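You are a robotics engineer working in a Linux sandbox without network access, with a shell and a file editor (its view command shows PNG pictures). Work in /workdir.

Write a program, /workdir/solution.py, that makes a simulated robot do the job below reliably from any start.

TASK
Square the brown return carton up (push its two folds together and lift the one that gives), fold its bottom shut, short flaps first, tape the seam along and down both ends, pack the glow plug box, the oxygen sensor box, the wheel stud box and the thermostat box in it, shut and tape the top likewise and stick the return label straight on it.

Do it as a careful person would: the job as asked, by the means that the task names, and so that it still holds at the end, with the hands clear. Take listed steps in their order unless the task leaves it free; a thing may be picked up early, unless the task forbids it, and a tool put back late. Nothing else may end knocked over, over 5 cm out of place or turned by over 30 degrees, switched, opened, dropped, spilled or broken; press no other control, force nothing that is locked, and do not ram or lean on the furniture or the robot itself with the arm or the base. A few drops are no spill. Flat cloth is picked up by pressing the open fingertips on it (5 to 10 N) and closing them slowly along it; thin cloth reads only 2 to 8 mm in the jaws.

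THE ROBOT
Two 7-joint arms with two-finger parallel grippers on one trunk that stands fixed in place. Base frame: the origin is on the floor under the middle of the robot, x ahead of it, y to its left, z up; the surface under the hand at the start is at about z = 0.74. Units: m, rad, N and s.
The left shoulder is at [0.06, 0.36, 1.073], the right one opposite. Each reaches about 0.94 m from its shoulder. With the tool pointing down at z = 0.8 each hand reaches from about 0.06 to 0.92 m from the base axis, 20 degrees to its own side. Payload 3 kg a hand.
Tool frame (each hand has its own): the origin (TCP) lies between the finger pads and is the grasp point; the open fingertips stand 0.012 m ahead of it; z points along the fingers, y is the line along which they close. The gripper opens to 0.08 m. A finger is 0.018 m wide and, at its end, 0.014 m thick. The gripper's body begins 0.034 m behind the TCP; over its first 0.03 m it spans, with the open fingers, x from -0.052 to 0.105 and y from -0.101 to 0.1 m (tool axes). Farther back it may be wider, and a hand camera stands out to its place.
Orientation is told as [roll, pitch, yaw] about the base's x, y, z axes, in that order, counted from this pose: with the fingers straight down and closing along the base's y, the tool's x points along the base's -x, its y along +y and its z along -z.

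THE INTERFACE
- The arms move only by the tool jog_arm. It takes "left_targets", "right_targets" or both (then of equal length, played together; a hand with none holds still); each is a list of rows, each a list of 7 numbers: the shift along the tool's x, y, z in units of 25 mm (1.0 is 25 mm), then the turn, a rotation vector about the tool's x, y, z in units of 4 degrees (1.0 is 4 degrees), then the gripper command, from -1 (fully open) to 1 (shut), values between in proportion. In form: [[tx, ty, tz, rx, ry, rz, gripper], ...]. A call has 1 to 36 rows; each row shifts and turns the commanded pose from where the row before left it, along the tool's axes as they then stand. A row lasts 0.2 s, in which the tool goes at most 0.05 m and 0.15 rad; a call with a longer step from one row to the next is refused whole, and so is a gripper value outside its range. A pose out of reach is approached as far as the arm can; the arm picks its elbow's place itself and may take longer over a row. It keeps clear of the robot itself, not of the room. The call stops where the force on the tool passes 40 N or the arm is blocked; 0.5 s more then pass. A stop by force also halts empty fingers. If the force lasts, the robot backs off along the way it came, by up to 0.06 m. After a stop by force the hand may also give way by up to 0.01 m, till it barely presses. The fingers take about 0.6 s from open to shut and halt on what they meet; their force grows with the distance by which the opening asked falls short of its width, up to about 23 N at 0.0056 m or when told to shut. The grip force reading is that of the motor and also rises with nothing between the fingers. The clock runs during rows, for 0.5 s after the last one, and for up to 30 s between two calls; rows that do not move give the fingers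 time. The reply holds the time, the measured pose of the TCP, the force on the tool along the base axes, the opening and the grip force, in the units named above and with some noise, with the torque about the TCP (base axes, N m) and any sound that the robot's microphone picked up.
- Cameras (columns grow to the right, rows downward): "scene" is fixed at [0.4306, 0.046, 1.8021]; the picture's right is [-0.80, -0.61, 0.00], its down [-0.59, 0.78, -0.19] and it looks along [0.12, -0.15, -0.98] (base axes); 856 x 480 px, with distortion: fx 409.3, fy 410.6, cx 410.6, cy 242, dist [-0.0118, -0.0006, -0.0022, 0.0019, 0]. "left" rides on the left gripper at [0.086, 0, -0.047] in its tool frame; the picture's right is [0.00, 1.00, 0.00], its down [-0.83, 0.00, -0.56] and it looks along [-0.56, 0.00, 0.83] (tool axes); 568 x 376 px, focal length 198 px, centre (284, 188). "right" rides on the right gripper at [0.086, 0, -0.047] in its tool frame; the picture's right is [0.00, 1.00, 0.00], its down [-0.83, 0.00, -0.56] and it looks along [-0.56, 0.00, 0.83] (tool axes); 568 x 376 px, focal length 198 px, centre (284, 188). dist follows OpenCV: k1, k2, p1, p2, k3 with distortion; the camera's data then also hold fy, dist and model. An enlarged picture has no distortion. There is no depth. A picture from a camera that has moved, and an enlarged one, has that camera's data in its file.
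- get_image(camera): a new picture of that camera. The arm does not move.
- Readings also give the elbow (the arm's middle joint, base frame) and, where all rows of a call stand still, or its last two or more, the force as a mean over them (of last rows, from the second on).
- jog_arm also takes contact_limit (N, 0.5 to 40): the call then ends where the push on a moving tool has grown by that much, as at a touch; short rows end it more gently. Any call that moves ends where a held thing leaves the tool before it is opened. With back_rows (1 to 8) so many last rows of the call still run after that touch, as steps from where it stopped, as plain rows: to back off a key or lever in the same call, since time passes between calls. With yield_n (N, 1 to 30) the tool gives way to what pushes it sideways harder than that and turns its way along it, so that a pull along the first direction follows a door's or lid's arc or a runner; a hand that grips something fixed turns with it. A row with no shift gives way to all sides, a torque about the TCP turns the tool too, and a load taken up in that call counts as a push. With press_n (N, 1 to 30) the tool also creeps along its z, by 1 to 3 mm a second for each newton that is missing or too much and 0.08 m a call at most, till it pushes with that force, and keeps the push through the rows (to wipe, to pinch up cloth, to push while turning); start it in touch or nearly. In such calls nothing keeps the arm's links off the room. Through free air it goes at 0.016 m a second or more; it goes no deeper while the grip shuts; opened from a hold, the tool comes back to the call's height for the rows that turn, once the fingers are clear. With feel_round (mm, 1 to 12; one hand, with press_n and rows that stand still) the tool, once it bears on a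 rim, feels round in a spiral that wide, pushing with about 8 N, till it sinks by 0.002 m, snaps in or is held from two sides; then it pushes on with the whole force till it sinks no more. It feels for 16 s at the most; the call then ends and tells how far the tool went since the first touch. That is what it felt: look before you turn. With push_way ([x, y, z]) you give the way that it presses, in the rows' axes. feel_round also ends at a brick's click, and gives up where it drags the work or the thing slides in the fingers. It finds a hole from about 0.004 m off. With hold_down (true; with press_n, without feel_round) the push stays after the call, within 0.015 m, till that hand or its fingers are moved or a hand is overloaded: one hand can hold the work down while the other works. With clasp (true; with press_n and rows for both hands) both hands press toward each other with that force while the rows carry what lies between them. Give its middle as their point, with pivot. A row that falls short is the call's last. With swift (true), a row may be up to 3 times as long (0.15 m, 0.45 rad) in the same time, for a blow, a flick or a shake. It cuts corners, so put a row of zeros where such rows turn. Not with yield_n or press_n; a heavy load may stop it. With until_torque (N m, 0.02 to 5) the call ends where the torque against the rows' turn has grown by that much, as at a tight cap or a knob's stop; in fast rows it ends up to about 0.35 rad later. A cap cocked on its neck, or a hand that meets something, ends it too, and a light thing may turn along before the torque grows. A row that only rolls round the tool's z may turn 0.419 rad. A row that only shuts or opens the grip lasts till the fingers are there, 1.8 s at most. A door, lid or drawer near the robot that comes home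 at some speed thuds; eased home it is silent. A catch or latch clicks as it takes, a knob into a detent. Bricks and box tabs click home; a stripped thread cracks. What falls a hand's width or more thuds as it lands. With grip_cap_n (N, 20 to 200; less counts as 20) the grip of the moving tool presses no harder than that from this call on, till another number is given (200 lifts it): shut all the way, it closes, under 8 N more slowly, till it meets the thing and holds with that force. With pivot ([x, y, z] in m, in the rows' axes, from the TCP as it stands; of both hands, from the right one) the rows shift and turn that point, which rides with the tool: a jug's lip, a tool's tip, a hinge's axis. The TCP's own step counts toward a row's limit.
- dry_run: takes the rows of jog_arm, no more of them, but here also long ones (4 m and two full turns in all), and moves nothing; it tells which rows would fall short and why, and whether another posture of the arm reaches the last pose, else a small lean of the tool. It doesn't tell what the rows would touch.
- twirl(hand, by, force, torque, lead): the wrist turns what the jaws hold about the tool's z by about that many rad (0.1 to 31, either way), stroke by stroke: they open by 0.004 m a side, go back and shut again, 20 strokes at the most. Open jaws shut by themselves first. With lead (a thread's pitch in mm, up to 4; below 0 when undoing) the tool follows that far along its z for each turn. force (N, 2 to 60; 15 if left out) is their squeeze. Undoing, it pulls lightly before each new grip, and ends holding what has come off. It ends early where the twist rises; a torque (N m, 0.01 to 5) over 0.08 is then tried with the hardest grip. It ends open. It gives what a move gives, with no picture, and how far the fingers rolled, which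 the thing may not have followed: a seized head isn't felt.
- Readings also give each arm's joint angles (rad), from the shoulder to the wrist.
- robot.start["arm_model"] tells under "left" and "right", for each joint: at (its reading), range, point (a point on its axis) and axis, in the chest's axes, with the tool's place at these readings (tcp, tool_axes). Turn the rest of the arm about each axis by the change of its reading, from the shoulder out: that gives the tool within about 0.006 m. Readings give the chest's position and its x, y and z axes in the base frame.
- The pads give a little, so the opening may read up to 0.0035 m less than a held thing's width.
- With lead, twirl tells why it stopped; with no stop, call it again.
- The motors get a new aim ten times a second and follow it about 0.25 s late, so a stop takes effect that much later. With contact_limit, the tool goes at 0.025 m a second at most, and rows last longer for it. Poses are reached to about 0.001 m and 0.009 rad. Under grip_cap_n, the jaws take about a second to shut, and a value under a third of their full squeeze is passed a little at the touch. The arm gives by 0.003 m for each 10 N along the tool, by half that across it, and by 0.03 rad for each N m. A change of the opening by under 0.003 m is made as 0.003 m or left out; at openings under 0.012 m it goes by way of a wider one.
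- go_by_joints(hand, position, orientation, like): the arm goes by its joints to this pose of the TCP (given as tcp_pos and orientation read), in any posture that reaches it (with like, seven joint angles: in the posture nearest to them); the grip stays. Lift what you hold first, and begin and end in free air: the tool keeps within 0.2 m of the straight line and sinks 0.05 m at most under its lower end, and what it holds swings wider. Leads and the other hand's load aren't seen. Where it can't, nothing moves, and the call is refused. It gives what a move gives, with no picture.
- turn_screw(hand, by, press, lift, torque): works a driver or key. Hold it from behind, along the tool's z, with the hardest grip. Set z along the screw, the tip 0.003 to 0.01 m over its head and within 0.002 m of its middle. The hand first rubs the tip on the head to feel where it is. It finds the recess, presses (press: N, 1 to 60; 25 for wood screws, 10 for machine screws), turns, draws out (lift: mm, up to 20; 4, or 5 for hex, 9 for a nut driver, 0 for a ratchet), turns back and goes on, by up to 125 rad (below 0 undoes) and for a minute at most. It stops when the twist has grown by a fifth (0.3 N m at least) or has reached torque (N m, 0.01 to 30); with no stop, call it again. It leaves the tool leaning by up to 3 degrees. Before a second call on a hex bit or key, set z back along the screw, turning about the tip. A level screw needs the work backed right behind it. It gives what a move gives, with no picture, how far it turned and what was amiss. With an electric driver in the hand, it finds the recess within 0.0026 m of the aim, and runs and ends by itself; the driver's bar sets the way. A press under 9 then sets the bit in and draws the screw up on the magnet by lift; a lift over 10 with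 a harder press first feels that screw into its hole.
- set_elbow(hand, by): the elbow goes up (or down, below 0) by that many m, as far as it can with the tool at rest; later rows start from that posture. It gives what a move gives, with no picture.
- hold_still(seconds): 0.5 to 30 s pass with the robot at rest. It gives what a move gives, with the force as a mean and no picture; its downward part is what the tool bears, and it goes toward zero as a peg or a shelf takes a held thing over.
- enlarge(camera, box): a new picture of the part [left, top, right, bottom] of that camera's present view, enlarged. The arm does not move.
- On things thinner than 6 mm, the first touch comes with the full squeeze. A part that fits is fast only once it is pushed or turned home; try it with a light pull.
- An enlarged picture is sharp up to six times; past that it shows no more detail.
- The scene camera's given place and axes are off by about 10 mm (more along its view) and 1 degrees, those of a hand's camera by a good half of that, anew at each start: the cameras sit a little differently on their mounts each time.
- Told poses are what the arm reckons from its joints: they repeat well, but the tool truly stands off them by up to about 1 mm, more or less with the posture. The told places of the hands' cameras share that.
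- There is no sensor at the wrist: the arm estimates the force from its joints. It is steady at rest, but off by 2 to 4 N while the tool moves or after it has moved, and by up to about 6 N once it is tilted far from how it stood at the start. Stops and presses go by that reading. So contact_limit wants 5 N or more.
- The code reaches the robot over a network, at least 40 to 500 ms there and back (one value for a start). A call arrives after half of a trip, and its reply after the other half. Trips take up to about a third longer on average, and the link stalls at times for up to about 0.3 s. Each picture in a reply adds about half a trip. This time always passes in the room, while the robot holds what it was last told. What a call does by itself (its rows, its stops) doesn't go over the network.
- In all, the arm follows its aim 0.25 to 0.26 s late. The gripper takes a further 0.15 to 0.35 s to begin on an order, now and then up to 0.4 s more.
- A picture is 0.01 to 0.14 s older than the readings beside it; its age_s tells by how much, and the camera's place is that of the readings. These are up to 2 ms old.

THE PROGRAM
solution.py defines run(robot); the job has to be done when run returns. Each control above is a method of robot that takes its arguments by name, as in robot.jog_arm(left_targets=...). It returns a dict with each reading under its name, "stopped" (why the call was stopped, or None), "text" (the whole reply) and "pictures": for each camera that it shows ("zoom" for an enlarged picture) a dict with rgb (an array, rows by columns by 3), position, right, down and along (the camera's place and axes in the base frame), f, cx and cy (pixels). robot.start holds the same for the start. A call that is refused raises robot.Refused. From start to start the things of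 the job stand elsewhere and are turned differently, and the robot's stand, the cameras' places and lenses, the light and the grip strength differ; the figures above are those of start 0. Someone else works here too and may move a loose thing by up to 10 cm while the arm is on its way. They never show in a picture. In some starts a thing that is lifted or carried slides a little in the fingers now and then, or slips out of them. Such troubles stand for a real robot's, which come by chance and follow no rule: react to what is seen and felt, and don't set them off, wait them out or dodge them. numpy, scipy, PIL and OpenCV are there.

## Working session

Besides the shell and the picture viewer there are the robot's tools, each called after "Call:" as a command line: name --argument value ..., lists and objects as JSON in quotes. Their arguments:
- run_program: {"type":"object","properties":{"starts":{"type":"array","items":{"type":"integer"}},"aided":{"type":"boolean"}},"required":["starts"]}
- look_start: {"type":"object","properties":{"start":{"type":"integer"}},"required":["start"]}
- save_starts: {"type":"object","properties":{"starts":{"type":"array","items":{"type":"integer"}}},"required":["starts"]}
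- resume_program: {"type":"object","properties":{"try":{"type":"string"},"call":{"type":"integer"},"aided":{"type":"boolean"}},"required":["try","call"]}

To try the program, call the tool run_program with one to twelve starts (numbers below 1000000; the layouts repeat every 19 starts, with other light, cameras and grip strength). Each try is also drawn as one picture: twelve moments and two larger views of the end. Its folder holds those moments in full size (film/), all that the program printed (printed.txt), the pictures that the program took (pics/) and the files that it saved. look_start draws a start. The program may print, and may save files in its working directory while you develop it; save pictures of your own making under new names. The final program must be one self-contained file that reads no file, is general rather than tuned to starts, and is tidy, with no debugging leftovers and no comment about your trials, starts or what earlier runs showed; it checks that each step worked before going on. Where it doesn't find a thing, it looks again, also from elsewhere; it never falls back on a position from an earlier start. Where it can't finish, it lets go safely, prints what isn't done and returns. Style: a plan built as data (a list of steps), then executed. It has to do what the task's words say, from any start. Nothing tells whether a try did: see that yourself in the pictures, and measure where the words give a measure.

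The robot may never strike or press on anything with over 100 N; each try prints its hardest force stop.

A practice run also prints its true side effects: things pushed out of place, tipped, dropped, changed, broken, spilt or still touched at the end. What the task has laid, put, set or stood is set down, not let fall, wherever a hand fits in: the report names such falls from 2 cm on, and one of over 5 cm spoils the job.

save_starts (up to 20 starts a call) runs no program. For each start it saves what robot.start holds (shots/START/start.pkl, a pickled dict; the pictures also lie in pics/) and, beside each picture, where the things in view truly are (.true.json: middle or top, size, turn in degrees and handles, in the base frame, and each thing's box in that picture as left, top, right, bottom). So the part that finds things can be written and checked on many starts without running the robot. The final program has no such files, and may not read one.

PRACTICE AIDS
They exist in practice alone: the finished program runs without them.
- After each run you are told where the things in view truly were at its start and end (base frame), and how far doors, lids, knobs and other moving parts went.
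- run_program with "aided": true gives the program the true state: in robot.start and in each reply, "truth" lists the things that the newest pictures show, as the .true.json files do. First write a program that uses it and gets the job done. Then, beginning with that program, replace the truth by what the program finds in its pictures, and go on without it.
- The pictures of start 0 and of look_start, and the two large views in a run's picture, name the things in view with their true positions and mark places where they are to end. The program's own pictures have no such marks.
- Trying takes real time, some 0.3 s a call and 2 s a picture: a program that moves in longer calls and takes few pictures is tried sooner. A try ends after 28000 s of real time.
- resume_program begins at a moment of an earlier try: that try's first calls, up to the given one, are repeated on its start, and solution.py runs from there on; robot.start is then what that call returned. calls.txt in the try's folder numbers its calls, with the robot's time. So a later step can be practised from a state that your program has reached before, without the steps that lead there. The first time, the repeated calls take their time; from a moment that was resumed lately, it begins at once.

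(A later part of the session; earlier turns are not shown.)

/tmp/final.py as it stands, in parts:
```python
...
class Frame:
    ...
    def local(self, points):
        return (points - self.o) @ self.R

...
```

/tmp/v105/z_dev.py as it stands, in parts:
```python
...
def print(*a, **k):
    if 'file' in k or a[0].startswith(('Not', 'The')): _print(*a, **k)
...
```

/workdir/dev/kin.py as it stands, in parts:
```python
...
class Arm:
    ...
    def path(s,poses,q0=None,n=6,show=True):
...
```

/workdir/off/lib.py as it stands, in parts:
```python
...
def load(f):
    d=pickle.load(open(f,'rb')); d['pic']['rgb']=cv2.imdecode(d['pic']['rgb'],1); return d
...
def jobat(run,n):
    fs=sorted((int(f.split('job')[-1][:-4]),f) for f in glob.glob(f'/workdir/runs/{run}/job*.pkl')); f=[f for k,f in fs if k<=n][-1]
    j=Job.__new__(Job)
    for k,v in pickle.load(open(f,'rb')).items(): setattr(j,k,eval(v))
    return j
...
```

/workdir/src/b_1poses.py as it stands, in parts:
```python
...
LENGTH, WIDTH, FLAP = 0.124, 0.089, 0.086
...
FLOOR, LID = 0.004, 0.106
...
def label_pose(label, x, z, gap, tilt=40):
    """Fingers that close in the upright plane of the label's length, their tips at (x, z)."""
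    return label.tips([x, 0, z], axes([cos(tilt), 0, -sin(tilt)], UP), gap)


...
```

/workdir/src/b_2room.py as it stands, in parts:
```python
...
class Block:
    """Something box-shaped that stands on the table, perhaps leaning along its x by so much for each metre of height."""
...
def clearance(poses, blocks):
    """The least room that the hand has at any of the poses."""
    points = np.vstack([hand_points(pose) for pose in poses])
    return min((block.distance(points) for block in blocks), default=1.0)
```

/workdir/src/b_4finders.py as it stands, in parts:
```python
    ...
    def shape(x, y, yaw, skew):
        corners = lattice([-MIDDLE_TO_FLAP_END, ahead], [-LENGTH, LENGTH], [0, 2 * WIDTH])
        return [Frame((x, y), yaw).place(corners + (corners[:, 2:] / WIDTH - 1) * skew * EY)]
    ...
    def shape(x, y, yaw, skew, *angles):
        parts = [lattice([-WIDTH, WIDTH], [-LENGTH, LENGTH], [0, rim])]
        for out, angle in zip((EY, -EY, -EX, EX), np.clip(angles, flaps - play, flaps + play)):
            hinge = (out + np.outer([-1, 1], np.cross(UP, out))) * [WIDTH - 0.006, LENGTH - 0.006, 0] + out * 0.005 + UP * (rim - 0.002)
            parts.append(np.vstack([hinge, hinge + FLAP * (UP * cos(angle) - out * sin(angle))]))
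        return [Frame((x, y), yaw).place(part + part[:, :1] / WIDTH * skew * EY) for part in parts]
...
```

View /tmp/end.png

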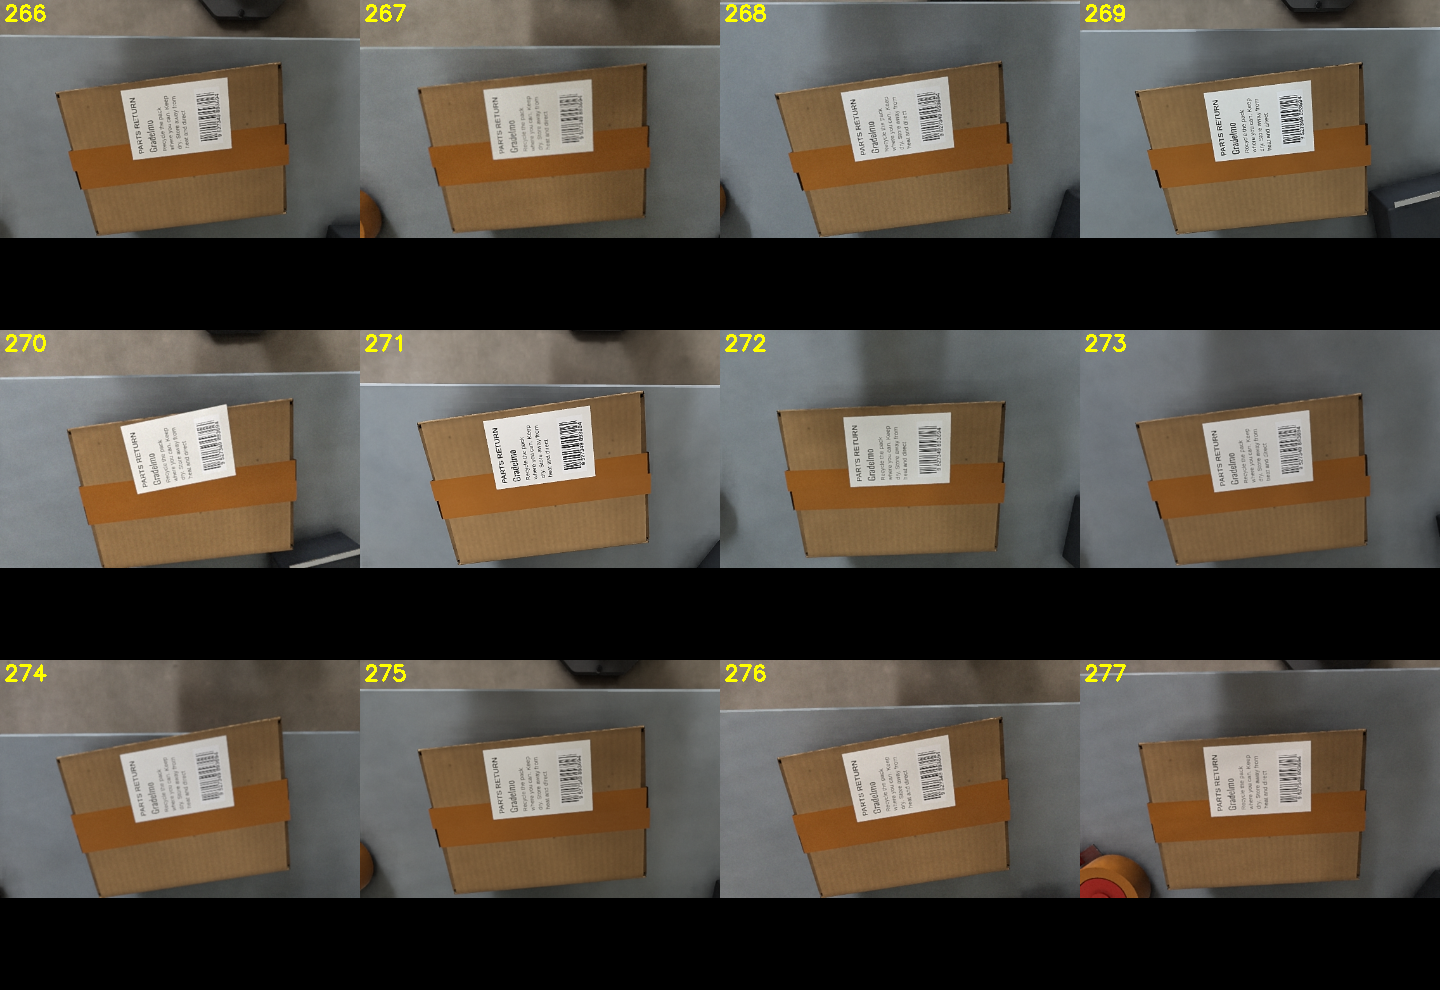

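```bash
cd /workdir && tail -75 runs/110_start270/calls.txt | cut -c1-150 | head -50; sed -n '/^def label_pose/,/^def [a-z_]*(.*/p' src/b_1poses.py; sed -n '/^def dab_pose/,/^$/p' src/b_1poses.py; sed -n '/^def find_label/,/^def /p' src/b_4finders.py; sed -n '/^def locate_label/,/^def /p' src/c_1survey.py; python3 - <<'E'
import cv2,numpy as np
a=[cv2.imread('/workdir/runs/110_start270/pics/'+n) for n in ('685_left.png','686_zoom.png')]
a=[cv2.resize(x,(700,int(700*x.shape[0]/x.shape[1]))) for x in a]; h=max(x.shape[0] for x in a)
cv2.imwrite('/tmp/a.png',np.hstack([np.pad(x,((0,h-x.shape[0]),(0,0),(0,0))) for x in a]))
E
```

```text
627 1059.8 s dry_run
628 1063.5 s jog_arm
629 1063.6 s get_image
630 1063.7 s enlarge
631 1063.8 s dry_run
632 1067.3 s jog_arm
633 1069.3 s jog_arm
634 1070.7 s jog_arm
635 1072.0 s jog_arm
636 1073.3 s jog_arm
637 1075.8 s jog_arm
638 1078.0 s jog_arm
639 1078.0 s dry_run
640 1082.4 s jog_arm
641 1083.8 s jog_arm
642 1087.1 s jog_arm
643 1087.2 s dry_run
644 1091.7 s jog_arm
645 1094.0 s jog_arm
646 1094.8 s jog_arm
647 1095.6 s jog_arm
648 1096.3 s jog_arm
649 1097.1 s jog_arm
650 1097.8 s jog_arm
651 1099.1 s jog_arm
652 1102.7 s jog_arm
653 1102.7 s dry_run
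654 1109.3 s jog_arm
655 1109.3 s dry_run
656 1111.1 s jog_arm
657 1112.5 s jog_arm
658 1113.2 s jog_arm
659 1114.0 s jog_arm
660 1114.7 s jog_arm
661 1115.5 s jog_arm
662 1116.3 s jog_arm
663 1118.2 s jog_arm
664 1119.0 s jog_arm
665 1119.8 s jog_arm
666 1120.5 s jog_arm
667 1121.3 s jog_arm
668 1122.0 s jog_arm
669 1124.0 s jog_arm
670 1124.8 s jog_arm
671 1125.5 s jog_arm
672 1126.3 s jog_arm
673 1127.0 s jog_arm
674 1127.8 s jog_arm
675 1129.8 s jog_arm
676 1130.5 s jog_arm
def label_pose(label, x, z, gap, tilt=40):
    """Fingers that close in the upright plane of the label's length, their tips at (x, z)."""
    return label.tips([x, 0, z], axes([cos(tilt), 0, -sin(tilt)], UP), gap)


def dab_pose(label, x, y, z, gap=0.0):
def dab_pose(label, x, y, z, gap=0.0):
    """The right hand's fingertips on a spot of the label, leaning away from the hand that holds it."""
    return label.tips([x, y, z + 0.009 * sin(27)], upright(180, -27), gap)

def find_label(view, near, height=FEEDER_HEIGHT):
    """The label near a spot, its x along its length."""
    chart, findings = Map(view, near, height, 0.12, 0.0006), []
    for patch in chart.patches(paper(chart), 0.005):
        patch = chart.smoothed(patch, cv2.MORPH_OPEN, 0.012)
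        if patch.any():
            values, share = chart.fit(patch, rigid(LABEL + UP * height), chart.rectangle(patch), (0.003, 0.003, 3))
            findings.append((share, Frame(values, wrap(values[2], 180))))
    return best_of(findings, 0.88)


def find_label_on_feeder(view, near):
def locate_label(job):
    job.label = locate(job, 'return label', 'left', job.label and job.label.at(0, 0, FEEDER_HEIGHT),
                       lambda view: spots_of(view, FEEDER_HEIGHT, 0.005, 0.012, paper), find_label_on_feeder, 0.12)


def locate_gun(job):
```

View /tmp/a.png

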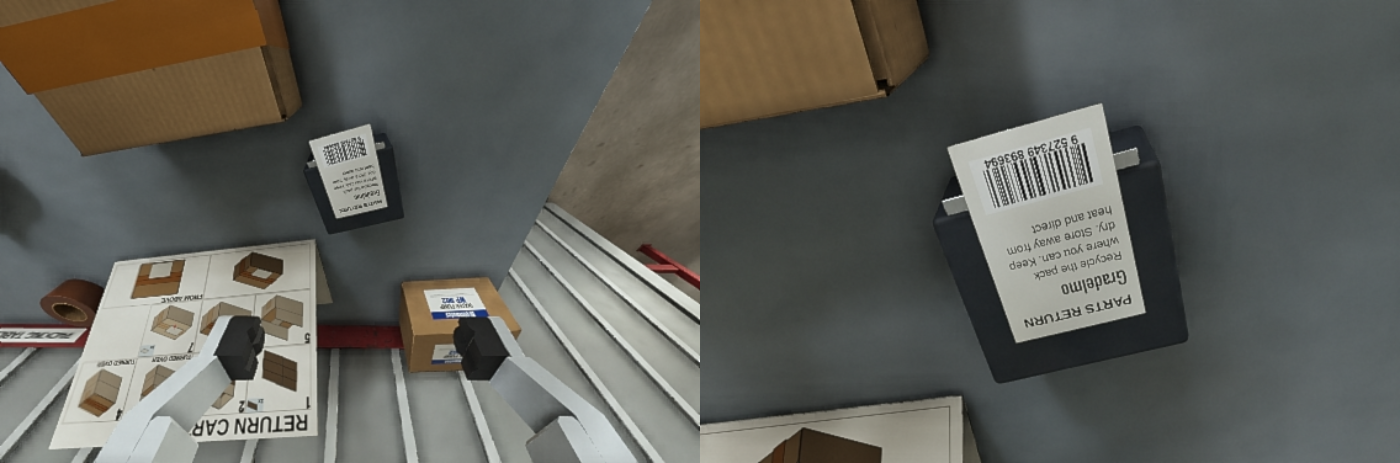

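```bash
cd /workdir && ls runs/110_start270/pics/*.png | sed 's/.*\///' | sort -n | tail -12 | tr '\n' ' '; cat runs/110_start270/pics/756_right.json; echo; sed -n '/^def see_carton/,/^def /p' src/c_*.py;  sed -n '/^def find_carton/,/^def /p' src/b_4finders.py; python3 - <<'E'
import cv2,numpy as np,json,glob,re
def chart(n,z=0.845,c=(0.59,-0.19),r=0.2,px=0.0008):
    j=json.load(open(n[:-4]+'.json')); im=cv2.imread(n)
    g=np.arange(-r,r,px); Y,X=np.meshgrid(c[1]-g,c[0]-g); P=np.stack([X,Y,X*0+z],-1)-j['position']
    d=P@j['along']; u=j['cx']+j['f']*(P@j['right'])/d; v=j['cy']+j['f']*(P@j['down'])/d
    o=cv2.remap(im,u.astype('f'),v.astype('f'),1)
    for k in range(0,500,62): o[k,::4]=255; o[::4,k]=255
    cv2.putText(o,n.split('/')[-1],(4,20),0,0.6,(0,255,255),2); return o
fs=sorted(glob.glob('/workdir/runs/110_start270/pics/*_[lr]*.png'),key=lambda f:int(re.search(r'/(\d+)_[lr]',f).group(1)))[-6:]
a=[chart(f) for f in fs]; cv2.imwrite('/tmp/a.png',np.vstack([np.hstack(a[:3]),np.hstack(a[3:])]))
E
```

```text
537_right.png 540_right.png 559_right.png 575_right.png 658_right.png 665_right.png 668_right.png 685_left.png 686_zoom.png 752_right.png 753_zoom.png 756_right.png {"position": [0.4617, -0.2219, 1.3027], "right": [-0.1666, 0.986, 0.002], "down": [0.8613, 0.1445, 0.487], "along": [0.4799, 0.0829, -0.8734], "f": 197.7, "cx": 284.0, "cy": 188.0, "age_s": 0.047}
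def see_carton(job, *states):
    """Finds the carton, in whichever of the states fits best, and looks anew for boxes that are no longer where they were."""
    totals, places = dict.fromkeys(states, 0.0), {}
    for height, yaw, steepest in CARTON_VIEWS:
        bring(job, right=lookout_pose('right', job.carton.at(0, 0, 0.15), height, job.carton.yaw + yaw, steepest),
              left=lookout_pose('left', np.array([job.front + 0.2, 0.24, TABLE]), 0.5) if job.boxes else PARK['left'])
        view = look(job, 'right')
        for state in totals:
            carton, share, skew = find_carton(view, job.carton, *STATES[state], job.things())
            check_carton(job, state, carton, share, skew)
            totals[state] += share
            if share > 0.9 and abs(skew) < 0.014:
                places.setdefault(state, carton)
        best, *others = sorted(totals, key=totals.get, reverse=True)
        if best in places and all(totals[best] > totals[other] + 0.012 for other in others):
            job.carton, job.state = places[best], best
            check_carton(job, best)
            return notice_changes(job)
    raise Trouble('the carton does not have the shape that it should')


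def notice_changes(job):
def find_carton(view, near, shape, flaps, others):
    """The carton in some shape near a frame: its frame, how well the shape fits, and its skew."""
    chart = Map(view, near.o, 0.15, 0.36, 0.0015)
    board = chart.smoothed(chart.smoothed(chart.coloured('board'), cv2.MORPH_CLOSE, 0.006), cv2.MORPH_OPEN, 0.003)
    chart.shown &= ~chart.smoothed(chart.draw([block.corners() for block in others]), cv2.MORPH_DILATE, 0.008)
    for hull in chart.patches(board & chart.shown, 0.015, convex=True)[:1]:
        board |= chart.smoothed(hull, cv2.MORPH_DILATE, 0.004) & chart.smoothed(board | (chart.light < 0.5), cv2.MORPH_CLOSE, 0.006) & (chart.light < 0.6)
        chart.shown &= ~(hull & chart.smoothed(chart.smoothed(paper(chart), cv2.MORPH_CLOSE, 0.02), cv2.MORPH_DILATE, 0.004))
    for patch in chart.patches(chart.smoothed(board & chart.shown, cv2.MORPH_DILATE, 0.009), 0.025)[:1]:
        drawn = chart.draw(shape(*near.o[:2], near.yaw, 0, *flaps)) > 0
        x, y, _ = near.o + chart.points[patch].mean(axis=0) - chart.points[drawn].mean(axis=0)
        values, share = chart.fit(patch, shape, (x, y, near.yaw, 0, *flaps), (0.006, 0.006, 4, 0.004) + (8,) * len(flaps))
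        return Frame(values, values[2]), share, values[3]
    return near, 0.0, 0.0
```

View /tmp/a.png

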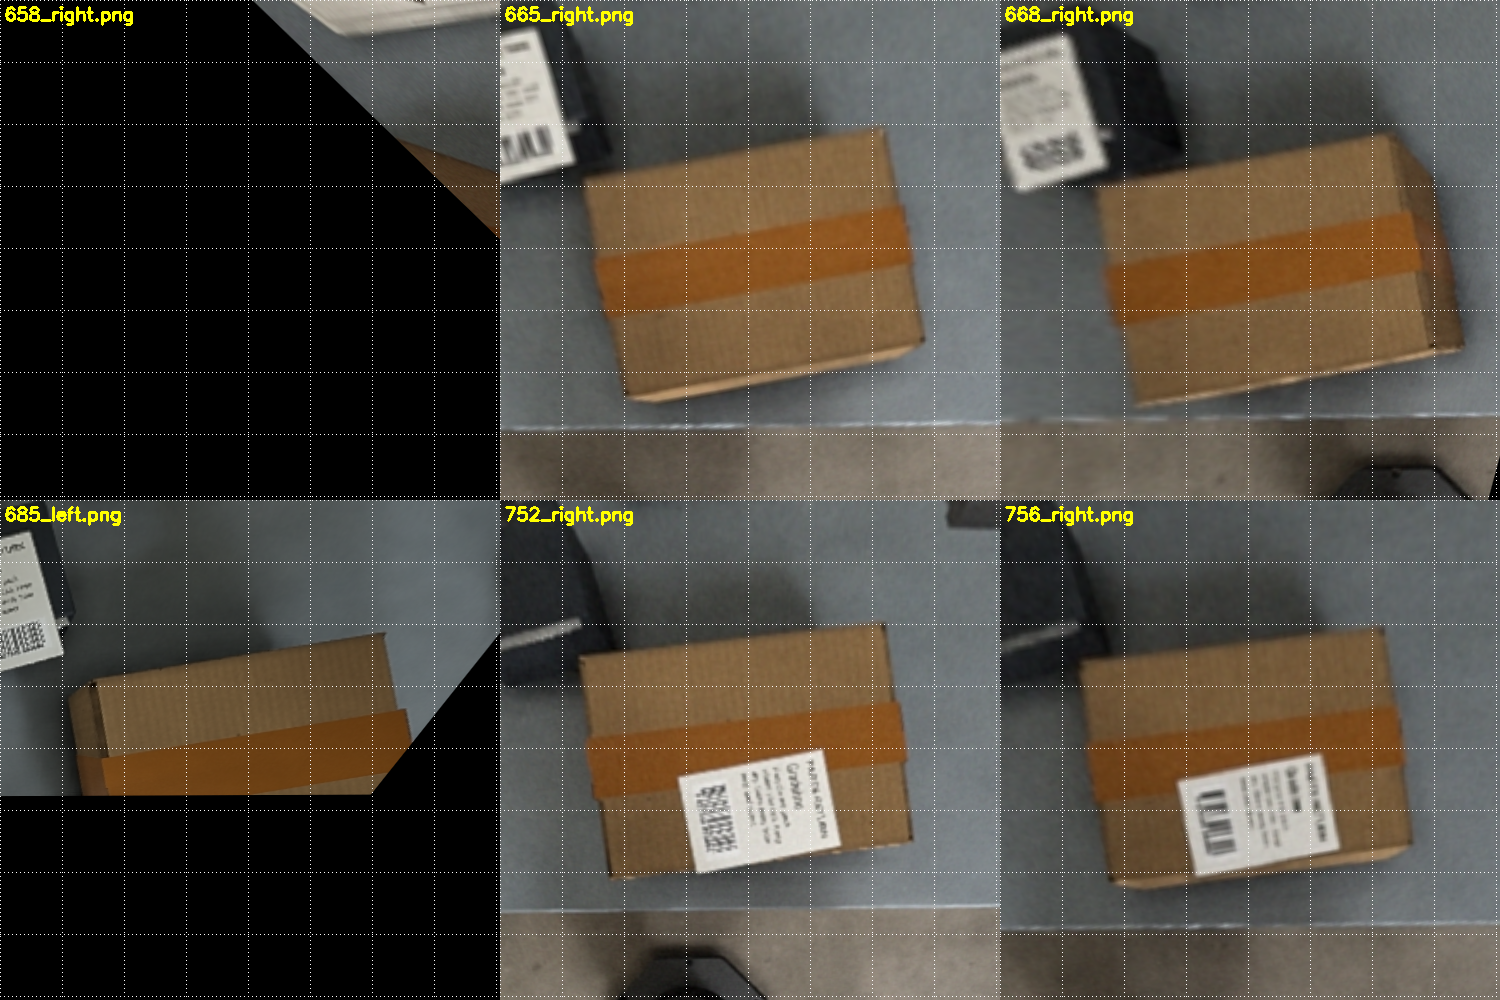

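```bash
cd /workdir && cat src/b_2room.py | sed -n 1,140p; cat off/k1.py; sed -n '/^def tow_carton/,/^def true_up/p' src/c_3carton.py; sed -n '/^def true_up/,/^def /p' src/c_3carton.py
```

```text
# ---------------------------------------------------------------- room for the hands

def lattice(xs, ys, zs):
    return np.stack(np.meshgrid(xs, ys, zs), -1).reshape(-1, 3)


PALM = np.vstack([lattice([-0.022, 0.022], np.linspace(-0.101, 0.101, 11), [-0.034, -0.06, -0.09]),
                  lattice([-0.056, -0.04], [-0.03, 0, 0.03], [-0.046, -0.085]),
                  lattice([0.045, 0.072, 0.09, 0.111], [-0.022, 0, 0.022], [-0.049, -0.086]),
                  lattice([-0.045, 0, 0.045], [-0.045, 0, 0.045], [-0.12, -0.16, -0.2])])


def hand_points(pose):
    """Points on the outside of a hand."""
    half = pose.gap / 2
    fingers = [lattice([-0.009, 0.009], [-half - thick, half + thick], [z]) for z, thick in ((TIP, 0.014), (-0.008, 0.018), (-0.025, 0.026))]
    return np.vstack([PALM] + fingers) @ pose.R.T + pose.p


class Block:
    """Something box-shaped that stands on the table, perhaps leaning along its x by so much for each metre of height."""

    def __init__(self, frame, size, lean=0.0):
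        self.frame, self.size, self.lean = frame, np.array(size, float), lean

    def distance(self, points):
        """How far the nearest of the points is from it; below 0 when one is inside."""
        local = self.frame.local(points)
        out = np.abs(local - local[:, 2:] * self.lean * EX) - self.size * [0.5, 0.5, 1]
        return (np.linalg.norm(np.maximum(out, 0), axis=1) + np.minimum(out.max(axis=1), 0)).min()

    def moved(self, by):
        return Block(Frame(self.frame.o + by, self.frame.yaw), self.size, self.lean)

    def corners(self):
        return self.frame.place(lattice([-0.5, 0.5], [-0.5, 0.5], [0, 1]) * self.size)

    def outline(self):
        """Points round its foot."""
        points = lattice(np.linspace(-0.5, 0.5, 9), np.linspace(-0.5, 0.5, 9), [0])
        return self.frame.place(points[np.abs(points).max(axis=1) > 0.49] * self.size)

    def gap_to(self, other):
        return min(self.distance(other.outline()), other.distance(self.outline()))


def clearance(poses, blocks):
    """The least room that the hand has at any of the poses."""
    points = np.vstack([hand_points(pose) for pose in poses])
    return min((block.distance(points) for block in blocks), default=1.0)

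exec(open('/workdir/off/lib.py').read())
import re, os, collections
def jobs(step):
    out={}
    for d in sorted(glob.glob('/workdir/runs/09[5-9]_*')+glob.glob('/workdir/runs/1*_*')):
        if not os.path.exists(d+'/log.txt'): continue
        m=re.search(r'== %d .*RESUME (\d+)'%step,open(d+'/log.txt').read())
        if m:
            j=jobat(os.path.basename(d),int(m.group(1))); j.name=os.path.basename(d); j.gun_away=False; j.taped=set()
            out[int(d.split('start')[1])%19]=j
    return out
def stable(kind,xy,yaw):
    R={'up':np.eye(3),'down':turn(EX*np.pi),'A':turn(EY*-22*D)@turn(EX*-np.pi/2),'B':turn(EY*-6.5*D)@turn(EX*np.pi/2),'C':turn(EY*52*D)@turn(EX*-np.pi/2)}[kind]
    R=turn(UP*yaw*D)@R; P=np.vstack([GUN_POINTS,GUN_BACK[1][1]])@R.T
    return Pose([xy[0],xy[1],TABLE-P[:,2].min()],R)
if __name__=='__main__':
    for k in ('up','down','A','B','C'): print(k, stable(k,(0,0),0).p[2]-TABLE)
    for step in (7,18):
        J=jobs(step); print(step,len(J))
    for l,j in sorted(jobs(7).items()): print(l,j.name,'front %.2f end %.2f'%(j.front,j.ends['right']),j.carton.o[:2],round(j.carton.yaw),'gun',j.carton.local(j.gun.o)[:2],round(j.gun.yaw), 'poster', j.poster and j.carton.local(j.poster.frame.at(-0.1,-0.21))[:2])
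def tow_carton(job, goal):
    """Takes the open carton by its right flap and slides it along the table."""
    arms, start = job.arms, job.carton
    park(job, 'left')
    come_to_flaps(job, RIM['top'], {'right': towing_pose(start, 0.06)})
    arms.move(right=towing_pose(start, 0.0), grip_cap_n=FIRM)
    say(job, 'tow', ['right'])
    arms.move(right=towing_pose(goal, 0.0), step=0.006, swing=0.03)
    say(job, 'towed', ['right'])
    arms.move(right=towing_pose(goal, 0.06))
    arms.move(right=towing_pose(goal, 0.06).backed(0.06))
    job.carton = goal
    see_carton(job, job.state)


def fold_short_flaps(job, end, start, depth, seconds):
    """Bends both short flaps in, so far and so long that they spring back only a little."""
    arms, rim = job.arms, RIM[end]

    def at(hand, angle):
        return folding_pose(job.carton, hand, 'short', rim, angle)

    come_to_flaps(job, rim, {hand: at(hand, start) for hand in SIDE})
    arms.move(**both(at, np.linspace(start, depth, 13)), step=0.01)
    say(job, 'short')
    arms.wait(seconds)
    arms.move(**both(at, (depth - 15, 90, 70, 50)), step=0.01)
    leave_flaps(job)


def fold_long_bottom_flaps(job):
    true_up(job, 'bottom')
    arms, rim = job.arms, RIM['bottom']

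    def at(hand, angle):
        return folding_pose(job.carton, hand, 'long', rim, angle)

    come_to_flaps(job, rim, {hand: at(hand, -25) for hand in SIDE})
    arms.move(**both(at, (-10, 5, 20, 40, 60, 75, 90)), step=0.01)
    say(job, 'long')
    arms.wait(8)
    arms.move(**both(at, (70, 45, 35)), step=0.012)
    leave_flaps(job)


def top_flap_poses(carton, hand, *angles):
    return [folding_pose(carton, hand, 'long', RIM['top'], angle, *{'left': (0.015, -8), 'right': (0.04, LONG_PITCH)}[hand]) for angle in angles]


def fold_far_top_flap(job):
    """The left hand keeps the short flaps down till the far long flap lies on them."""
    true_up(job, 'top')
    arms, carton, rim = job.arms, job.carton, RIM['top']
    under, = top_flap_poses(carton, 'right', -54)
    arms.travel(0.25, left=keeper_pose(carton, 0.24), right=within_reach('right', under.moved(carton.R @ [0, -0.14, 0.1])))
    arms.move(left=keeper_pose(carton.shifted(0.014, 0), 0.17), step=0.02)
    arms.move(left=[keeper_pose(carton.shifted(x, 0), rim + z) for x, z in ((0.014, 0.036), (0.005, 0.016), (0.001, -0.004))], step=0.008)
    snap(job, show=('carton',))
    arms.move(right=way_under(under), step=0.02)
    arms.move(right=top_flap_poses(carton, 'right', *range(-45, 76, 10)), step=0.01)
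    say(job, 'far80')
    way_out = (-0.016, 0.005, 0.135, 8), (-0.02, 0.02, 0.162, 15), (-0.05, 0.05, 0.195, 15), (-0.06, 0.14, 0.23, 10)
    arms.move(left=[keeper_pose(carton.shifted(x, y), z, roll) for x, y, z, roll in way_out], step=0.02)
    arms.move(right=top_flap_poses(carton, 'right', 90), step=0.006)
    arms.wait(3)
    arms.move(right=top_flap_poses(carton, 'right', 70, 45, 25), step=0.012)
    leave_flaps(job, 'right')


def fold_near_top_flap(job):
    """The right hand presses the far flap shut, and with it the short ones, while the left folds the near one."""
    arms, carton = job.arms, job.carton
    (under,), (far, *shutting) = top_flap_poses(carton, 'left', -64), top_flap_poses(carton, 'right', 25, 45, 70, 90)
    come_to_flaps(job, RIM['top'], {'right': far})
    arms.move(right=shutting + [shutting[-1].raised(-0.01)], step=0.008)
    arms.travel(0.22, left=under.moved(carton.R @ [-0.025, 0.14, 0.03]))
    arms.move(left=[under.moved(carton.R @ [-0.01, 0.04, 0]), under], step=0.02)
    arms.move(left=top_flap_poses(carton, 'left', *range(-50, 101, 10)), step=0.01)
    say(job, 'near')
    arms.wait(6)
    arms.move(**{hand: top_flap_poses(carton, hand, 70, 45, 25) for hand in SIDE}, step=0.012)
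    leave_flaps(job)


def splay_flaps(job):
    """Bends the top flaps outward, to give the hand room for packing."""
    arms = job.arms
    for kind, far in SPLAY.items():
        def at(hand, angle):
            return splay_pose(job.carton, hand, kind, max(angle, -far[hand]))

        arms.travel(0.25, **{hand: at(hand, 15).raised(0.06) for hand in SIDE})
        arms.move(**both(at, (15,)), step=0.02)
        arms.move(**both(at, (0, -15, -30, -45, -60, -78, -100)), step=0.01, contact_limit=22)
        say(job, 'splay')
        arms.wait(2)
        arms.move(**both(at, (-55, -35, -20)), step=0.012)
        leave_flaps(job)


def true_up(job, end):
    """Turns the standing carton back onto the station, if need be, by closing in on both end walls."""
    arms, (ahead, aside, _) = job.arms, job.station.local(job.carton.o)
    if abs(job.carton.yaw - job.station.yaw) < 5 and abs(aside) < 0.015:
        return
    goal = job.station.shifted(ahead, 0)

    def at(frame, off, z=RIM[end] - 0.025):
        return {hand: seam_pose(frame, z, side * (LENGTH + 0.008 + off), 25 * side) for hand, side in SIDE.items()}

    arms.travel(RIM[end] + 0.12, **at(job.carton, 0.025, RIM[end] + 0.03))
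    arms.move(**at(job.carton, 0.012), step=0.02)
    for off in (0.005, 0.0, 0.015):
        arms.move(**at(goal, off), step=0.005, swing=0.04)
    leave_flaps(job)
    job.carton = goal
    see_carton(job, job.state)


def way_under(pose):
```

```bash
cd /workdir && sed -n '1,/^def hemmed_in/p' src/c_2layout.py
```

```text
# ---------------------------------------------------------------- where to work

ORIGIN = Frame((0, 0), 0)
STATION_X, STATION_Y = (0.485, 0.645), (-0.25, -0.15)


def sheet(x0, x1, y0, y1, z):
    return lattice(np.linspace(x0, x1, 12), np.linspace(y0, y1, 16), [z])


def low_points(poses, *more):
    """The points of the hands at these poses about the origin, and more, that are low enough to meet something."""
    points = np.vstack([ORIGIN.local(hand_points(pose)) for pose in poses] + list(more))
    return points[(points[:, 2] < 0.11) | (points[:, 0] > 0.15)]


def squaring_sweep():
    poses = [pose for stage in ((2, -0.008), (30,), (60,), (95,)) for pose in squaring_poses(ORIGIN, *stage)]
    poses += [rolled_pose(ORIGIN.shifted(0, -SHIFT - 0.01), WIDTH, 0, pinch_pose(0.05, back)) for back in (0, 0.04)]
    return low_points(poses, sheet(-0.14, 0.14, -0.315, 0.135, 0))


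def station_sweep():
    poses = [rolled_pose(ORIGIN, MIDDLE_TO_FLAP_END, 0, clasp_pose(hand, off)) for hand in SIDE for off in (0, 0.02)]
    poses += [splay_pose(ORIGIN, hand, kind, -SPLAY[kind][hand]) for hand in SIDE for kind in SPLAY]
    return low_points(poses, sheet(-0.1, 0.1, -0.135, 0.135, 0), sheet(-0.175, 0.175, -0.21, 0.21, RIM['top'] - 0.015))


def closing_sweep():
    rim = RIM['top']
    poses = [folding_pose(ORIGIN, hand, kind, rim, angle) for hand in SIDE for kind in SPLAY for angle in (-60, -30, 0, 30)]
    poses += [gun_pose(ORIGIN, LENGTH + y, rim + z, 70) for y, z in ((0.006, -0.045), (0.03, -0.045), (0.07, 0))]
    return low_points(poses + [seam_pose(ORIGIN, rim)], sheet(-0.03, 0.03, LENGTH, LENGTH + 0.2, rim - 0.06))


def laying_sweep():
    poses = [rolled_pose(ORIGIN, WIDTH + off, 90, clasp_pose(hand, off)) for hand in SIDE for off in (0, 0.012)]
    poses += [rolled_pose(ORIGIN, WIDTH, 0, pinch_pose(0.05, back)) for back in (0, 0.04)]
    return low_points(poses, sheet(-0.14, 0.06, -0.135, 0.135, 0))


def room_for(points, blocks):
    return min(block.distance(points) for block in blocks)


def in_the_way(job, points):
    return [name for name, box in job.boxes.items() if box.distance(points) < 0.014]


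def sliding_sweep(blank, goal):
    return np.vstack([blank.toward(goal, share).place(sheet(-0.136, 0.136, -0.29, 0.12, 0)) for share in (0.25, 0.5, 0.75)])


def rolling_sweep(goal, station):
    tube = goal.shifted(0, -SHIFT - 0.01)
    return np.vstack([tube.toward(station.shifted(-0.1, 0), share).place(sheet(-0.14, 0.14, -0.13, 0.13, 0)) for share in (0.3, 0.6)])


def crowding(lying):
    """How much too near the left wrist comes to the right arm's foot when it takes the lying carton there."""
    return max(0, 0.225 - np.linalg.norm((lying.at(-0.36, LENGTH) - SHOULDER['right'])[:2]))


def choose_station(job):
    """The spot for the standing carton: in reach of both arms, well on the table and clear of the fixtures."""
    sweep, closing, fixtures = station_sweep(), closing_sweep(), job.fixtures()

    def merit(station):
        points = station.place(sweep)
        room = min(room_for(points, fixtures), room_for(station.place(closing), fixtures), 0.025)
        far = np.linalg.norm((station.o - SHOULDER['left'])[:2])
        return (room - 2 * max(0, far - 0.775) - 2 * max(0, job.front + 0.125 - station.o[0])
                - 0.06 * np.linalg.norm(station.o[:2] - [0.58, -0.2]) - 0.001 * len(in_the_way(job, points)))

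    spots = lattice(np.linspace(*STATION_X, 17), np.linspace(*STATION_Y, 9), [0])
    return max((Frame(spot, np.interp(spot[0], [0.48, 0.525, 0.56], [1, 2, 7])) for spot in spots), key=merit)


def choose_lying_place(job):
    """The spot near the station where the carton rests halfway through being turned over."""
    sweep, fixtures = laying_sweep(), job.fixtures()

    def merit(place):
        return (min(room_for(place.place(sweep), fixtures), 0.022) - max(0, job.front + 0.1 - place.o[0]) - crowding(place)
                - 0.05 * np.linalg.norm(job.station.local(place.o) - [0.03, 0, 0]) - 0.0002 * abs(place.yaw - job.station.yaw))

    offsets = lattice(np.linspace(-0.03, 0.06, 7), np.linspace(-0.04, 0.06, 6), [-15, -10, -5, 0, 5, 10])
    return max((job.station.shifted(*offset) for offset in offsets), key=merit)


def choose_blank_goal(job):
    """The spot near the station where there is room to square the carton up."""
    sweep, fixtures = squaring_sweep(), job.fixtures()

    def merit(goal):
        points = np.vstack([goal.place(sweep), rolling_sweep(goal, job.station)])
        room = min(room_for(points, fixtures), room_for(sliding_sweep(job.blank, goal), fixtures) + 0.015, 0.022)
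        reach = reach_room('left', squaring_poses(goal, 95)[0])
        off = job.station.local(goal.o)[:2] - [0.01, 0.09]
        return (room - max(0, 0.02 - reach) - max(0, job.front + 0.11 - goal.at(0, -0.1)[0]) - crowding(goal.shifted(0, -SHIFT))
                - 0.05 * np.linalg.norm(off) - 0.0002 * abs(goal.yaw - job.station.yaw) - 0.002 * len(in_the_way(job, points)))

    offsets = lattice(np.linspace(-0.09, 0.09, 10), np.linspace(-0.04, 0.18, 12), [-20, -15, -10, -5, 0, 5, 10])
    return max((job.station.shifted(*offset) for offset in offsets), key=merit)


def lay_out_work(job):
    job.station = choose_station(job)
    job.blank_goal, job.lying_place = choose_blank_goal(job), choose_lying_place(job)
    log('station', np.round(job.station.o[:2], 3), 'goal', np.round(job.station.local(job.blank_goal.o)[:2], 2), round(job.blank_goal.yaw), 'lying', np.round(job.station.local(job.lying_place.o)[:2], 2), round(job.lying_place.yaw))


def whole_sweep(job):
    """All the room that the work on the carton still needs."""
    sweeps = [job.station.place(station_sweep()), job.lying_place.place(laying_sweep())]
    if job.state in ('flat', 'tube'):
        sweeps += [job.blank_goal.place(squaring_sweep()), sliding_sweep(job.blank, job.blank_goal), rolling_sweep(job.blank_goal, job.station)]
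    return np.vstack(sweeps)


def open_carton(frame):
    return [Block(frame, (2 * WIDTH, 0.38, 0.17)), Block(frame, (0.32, 2 * LENGTH, 0.17))]


def around(job, name):
    """All that may be in the way of a hand at this box."""
    return job.things(name) + ([] if job.state == 'flat' else open_carton(job.carton))


def grasp_merit(grasp, others):
    if wrist_room('left', grasp) < 15 or reach_room('left', grasp) < 0.01 or hand_points(grasp)[:, 2].min() < TABLE:
        return -1.0
    enough = 0.014 - 0.018 * abs(grasp.R[2, 1]) - 0.015 * max(0, -grasp.R[2, 0], grasp.R[2, 0] - sin(23))
    return min(clearance([grasp, grasp.raised(0.02)], others), enough) + 1e-5 * wrist_room('left', grasp)


def best_grasp(box, others, *styles):
    """The grasp of a box that leaves the most room to the others, and that room."""
    grasps = [grasp for style in styles for grasp in box_grasps(box, *style)]
    merits = [grasp_merit(grasp, others) for grasp in grasps]
    return grasps[int(np.argmax(merits))], max(merits)


def hemmed_in(job, name):
```

```bash
cd /workdir && cat off/lib.py | head -30; cat > off/m1.py <<'E'
exec(open('/workdir/off/k1.py').read().split("if __name__")[0])
for d in sorted(glob.glob('/workdir/runs/09[9]_*')+glob.glob('/workdir/runs/10*_*'),key=lambda d:int(d.split('start')[1])%19):
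    if not os.path.exists(d+'/log.txt'): continue
    t=open(d+'/log.txt').read(); m=re.search(r'== 19 .*RESUME (\d+)',t)
    if not m: continue
    j=jobat(os.path.basename(d),int(m.group(1))); L=j.label; B=[Block(j.carton,(2*WIDTH,2*LENGTH,LID))]
    def room(L): return clearance([label_pose(L,x,z,0.024) for x,z in ((-0.085,0.14),(-0.078,0.11),(-0.07,0.082),(-0.055,0.078),(-0.04,0.075),(-0.038,0.091),(-0.06,0.13))],B)
    print(int(d.split('start')[1])%19,os.path.basename(d),'carton-station',np.int32(j.station.local(j.carton.o)[:2]*1000),round(j.carton.yaw-j.station.yaw),'label',np.int32(j.carton.local(L.o)[:2]*1000),round(L.yaw-j.carton.yaw),'room %.0f'%(room(L)*1000),re.findall(r'^label .*',t,re.M))
E
python3 off/m1.py
```

```text
import sys, glob, numpy as np
src=''.join(open(f).read()+'\n' for f in ['/workdir/src/a_core.py']+sorted(glob.glob('/workdir/src/b_*.py'))+sorted(glob.glob('/workdir/src/c_*.py')))
keep=log=say=check=check_carton=mark=snap=lambda *a,**k: None
exec(compile(src,'src','exec'))
sys.path.insert(0,'/workdir/dev')
import aik
np.set_printoptions(precision=2,suppress=True,linewidth=200)
def options(hand,pose,n=36):
    Q,m=aik.solve(hand,pose.p,pose.R,n); k=(Q[:,1]>=0)&(Q[:,9]>0.95); return np.c_[Q[k][:,:10],m[k]]
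def best(hand,poses):
    return aik.best_path(hand,[(p.p,p.R) for p in poses])
MIR=np.diag([1.,-1,1])
def asright(hand,pose): return (pose.p,pose.R) if hand=='right' else (MIR@pose.p,MIR@pose.R@MIR)
def options(hand,pose,n=36):
    Q,m=aik.solve('right',*asright(hand,pose),n); k=(Q[:,1]>=0)&(Q[:,9]>0.95); return np.c_[Q[k][:,:10],m[k]]
def best(hand,poses): return aik.best_path('right',[asright(hand,p) for p in poses])
def top(hand,pose):
    o=options(hand,pose,120)
    if not len(o): return None
    return o[np.argmax(np.minimum(o[:,-1],0.5)*0.3+o[:,9])]
import pickle
_M=pickle.load(open('/workdir/shots/0/start.pkl','rb'))['arm_model']
def fk(hand,q,pts=False):
    m=_M[hand]; R=np.eye(3); t=np.zeros(3); P=[]
    for a,p,at,qq in zip(m['axis'],m['point'],m['at'],q):
        a=R@a; p=R@p+t; P.append(p+[0,0,1.073]); Q=turn(a/np.linalg.norm(a)*(qq-at)); R=Q@R; t=Q@(t-p)+p
    po=Pose(R@m['tcp']+t+[0,0,1.073],R@Rotation.from_matrix(np.array(m['tool_axes']).T).as_matrix())
    return (po,np.array(P)) if pts else po
def load(f):
    d=pickle.load(open(f,'rb')); d['pic']['rgb']=cv2.imdecode(d['pic']['rgb'],1); return d
0 099_start171 carton-station [ 17 -12] 2 label [167 307] -9 room 142 ['label (array([1., 2., 0.]), np.float64(1.2984680978879624))']
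0 105_start228 carton-station [-1  6] 1 label [183 290] -8 room 123 ['label (array([2., 1., 0.]), np.float64(-0.2))']
1 099_start172 carton-station [-14   1] -2 label [225 340] -5 room 172 ['label (array([ 5., -1.,  0.]), np.float64(-0.24040517373859416))']
1 108_start248 carton-station [-5 -4] 0 label [226 337] -7 room 173 ['label (array([ 5., -0.,  0.]), np.float64(0.6))']
1 102_start210 carton-station [ 5 -2] -1 label [208 339] -6 room 170 ['label (array([2., 1., 0.]), np.float64(0.0))']
2 099_start173 carton-station [-8  1] -3 label [147 313] -11 room 150 ['label (array([1., 2., 0.]), np.float64(0.47960466148117575))']
2 105_start230 carton-station [-5 14] 0 label [160 293] -14 room 134 ['label (array([2., 1., 0.]), np.float64(1.4))']
3 099_start174 carton-station [-12   9] 0 label [120 213] 10 room 12 ['label (array([2., 1., 0.]), np.float64(0.2634538246247473))']
3 105_start231 carton-station [10 -4] 0 label [ 99 227] 10 room 26 ['label (array([3., 2., 0.]), np.float64(-0.8))']
4 099_start175 carton-station [4 0] 3 label [165 176] 6 room -14 ['label (array([ 2., -1.,  0.]), np.float64(1.4050628378065966))']
4 105_start232 carton-station [ 0 -5] 0 label [168 190] 9 room -10 ['label (array([2., 1., 0.]), np.float64(0.1))']
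5 099_start176 carton-station [-9 -8] 2 label [210 319] -36 room 194 ['label (array([2., 0., 0.]), np.float64(-0.3837180330368426))']
5 105_start233 carton-station [-11   5] 0 label [207 309] -34 room 182 []
5 108_start252 carton-station [10 -3] 0 label [182 321] -34 room 190 ['label (array([2., 1., 0.]), np.float64(0.3))']
6 108_start253 carton-station [9 6] 0 label [ 65 324] -1 room 146 ['label (array([3., 2., 0.]), np.float64(0.6))']
7 099_start159 carton-station [  4 -11] 1 label [118 339] 13 room 124 ['label (array([4., 2., 0.]), np.float64(-0.1807246954381867))']
7 108_start254 carton-station [ 6 -2] 2 label [116 330] 14 room 115 ['label (array([-1.,  2.,  0.]), np.float64(0.6))']
8 102_start198 carton-station [ 5 -3] -3 label [237 179] -20 room 47 ['label (array([0., 1., 0.]), np.float64(0.4))']
8 101_start179 carton-station [5 0] 1 label [248 159] -24 room 41 ['label (array([7., 2., 0.]), np.float64(-0.1))']
8 108_start255 carton-station [-11  12] 1 label [263 149] -23 room 38 ['label (array([3., 1., 0.]), np.float64(0.1))']
9 099_start161 carton-station [8 0] 0 label [174 324] -7 room 156 ['label (array([2., 1., 0.]), np.float64(-0.35624300134998066))']
9 105_start218 carton-station [11  5] 2 label [179 312] -9 room 146 ['label (array([2., 1., 0.]), np.float64(-0.7))']
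10 099_start162 carton-station [-16  -2] -1 label [245 236] -3 room 67 ['label (array([6., 4., 0.]), np.float64(-0.05620556238704921))']
10 108_start257 carton-station [ 3 -7] 1 label [235 232] -6 room 68 ['label (array([ 2., -0.,  0.]), np.float64(0.1))']
11 099_start163 carton-station [13  0] -3 label [143 317] -29 room 179 ['label (array([3., 1., 0.]), np.float64(-0.8041676481183799))']
11 108_start258 carton-station [13 -9] 0 label [154 318] -31 room 183 ['label (array([4., 1., 0.]), np.float64(0.9))']
11 105_start220 carton-station [-5  7] 3 label [192 292] -34 room 162 []
12 108_start259 carton-station [0 4] 0 label [238 160] -33 room 56 ['label (array([ 3., -1.,  0.]), np.float64(0.6))']
12 102_start202 carton-station [ 0 -1] -1 label [234 169] -32 room 60 ['label (array([ 2., -1.,  0.]), np.float64(0.1))']
13 108_start260 carton-station [18  3] 1 label [244 229] -4 room 62 ['label (array([3., 2., 0.]), np.float64(0.2))']
14 108_start261 carton-station [10 10] 3 label [208 297] -21 room 152 ['label (array([2., 1., 0.]), np.float64(0.7))']
14 102_start204 carton-station [4 1] -2 label [187 326] -16 room 169 ['label (array([ 3., -1.,  0.]), np.float64(0.2))']
14 105_start223 carton-station [-9 10] 2 label [222 302] -20 room 158 ['label (array([ 2., -0.,  0.]), np.float64(0.9))']
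15 101_start167 carton-station [ 0 10] 1 label [236 169] -16 room 30 ['label (array([-1.,  2.,  0.]), np.float64(0.2))']
15 105_start224 carton-station [0 4] 1 label [233 175] -17 room 35 ['label (array([4., 1., 0.]), np.float64(-0.3))']
16 105_start225 carton-station [1 0] -2 label [230 279] 11 room 71 ['label (array([2., 0., 0.]), np.float64(-0.1))']
16 108_start263 carton-station [0 8] 1 label [231 249] 8 room 50 ['label (array([4., 1., 0.]), np.float64(-0.0))']
17 105_start226 carton-station [0 1] -2 label [266 188] -21 room 68 ['label (array([ 1., -1.,  0.]), np.float64(0.3))']
18 102_start208 carton-station [1 0] -1 label [227 230] -33 room 112 ['label (array([ 1., -0.,  0.]), np.float64(0.1))']
```

```bash
cd /workdir; grep -n -v "^[0-9]* [0-9.]* s [a-z_]*$" runs/110_start275/calls.txt | cut -c1-170; echo; grep -n -v "^[0-9]* [0-9.]* s [a-z_]*$" runs/110_start272/calls.txt | cut -c1-170; ls runs/110_start275/film runs/110_start272/film | tr '\n' ' '; ls runs/110_start275/pics/*right.png | sed 's/.*\///;s/_right.png//' | sort -n | tr '\n' ' '; sed -n '/^def splay_pose/,/^def /p' src/b_1poses.py
```

```text
runs/110_start272/film: 00_0s.png 01_46s.png 02_81s.png 03_137s.png 04_195s.png 05_314s.png 06_432s.png 07_632s.png 08_745s.png 09_926s.png 10_1083s.png 11_1306s.png  runs/110_start275/film: 00_0s.png 01_45s.png 02_95s.png 03_203s.png 04_325s.png 05_505s.png 06_694s.png 07_861s.png 08_1066s.png 09_1465s.png 10_1811s.png 11_2224s.png 000 005 010 015 019 024 047 051 053 088 136 168 194 211 230 251 293 297 301 305 323 328 332 336 358 362 366 370 388 392 396 400 405 423 507 514 517 538 562 585 598 630 644 676 689 723 758 791 804 836 850 874 902 930 956 985 999 1020 1040 1056 1140 1147 1150 1231 1235 def splay_pose(carton, hand, kind, angle):
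    return flap_pose(carton, hand, kind, RIM['top'], angle, 0.062, np.interp(angle, [-50, 0], [0, 12]),
                     np.interp(angle, [-60, -20], [0.036, OPEN]), face=-1, along=-0.009 * SIDE[hand], pitch=LONG_PITCH * (kind == 'long'))


def towing_pose(carton, gap):
```

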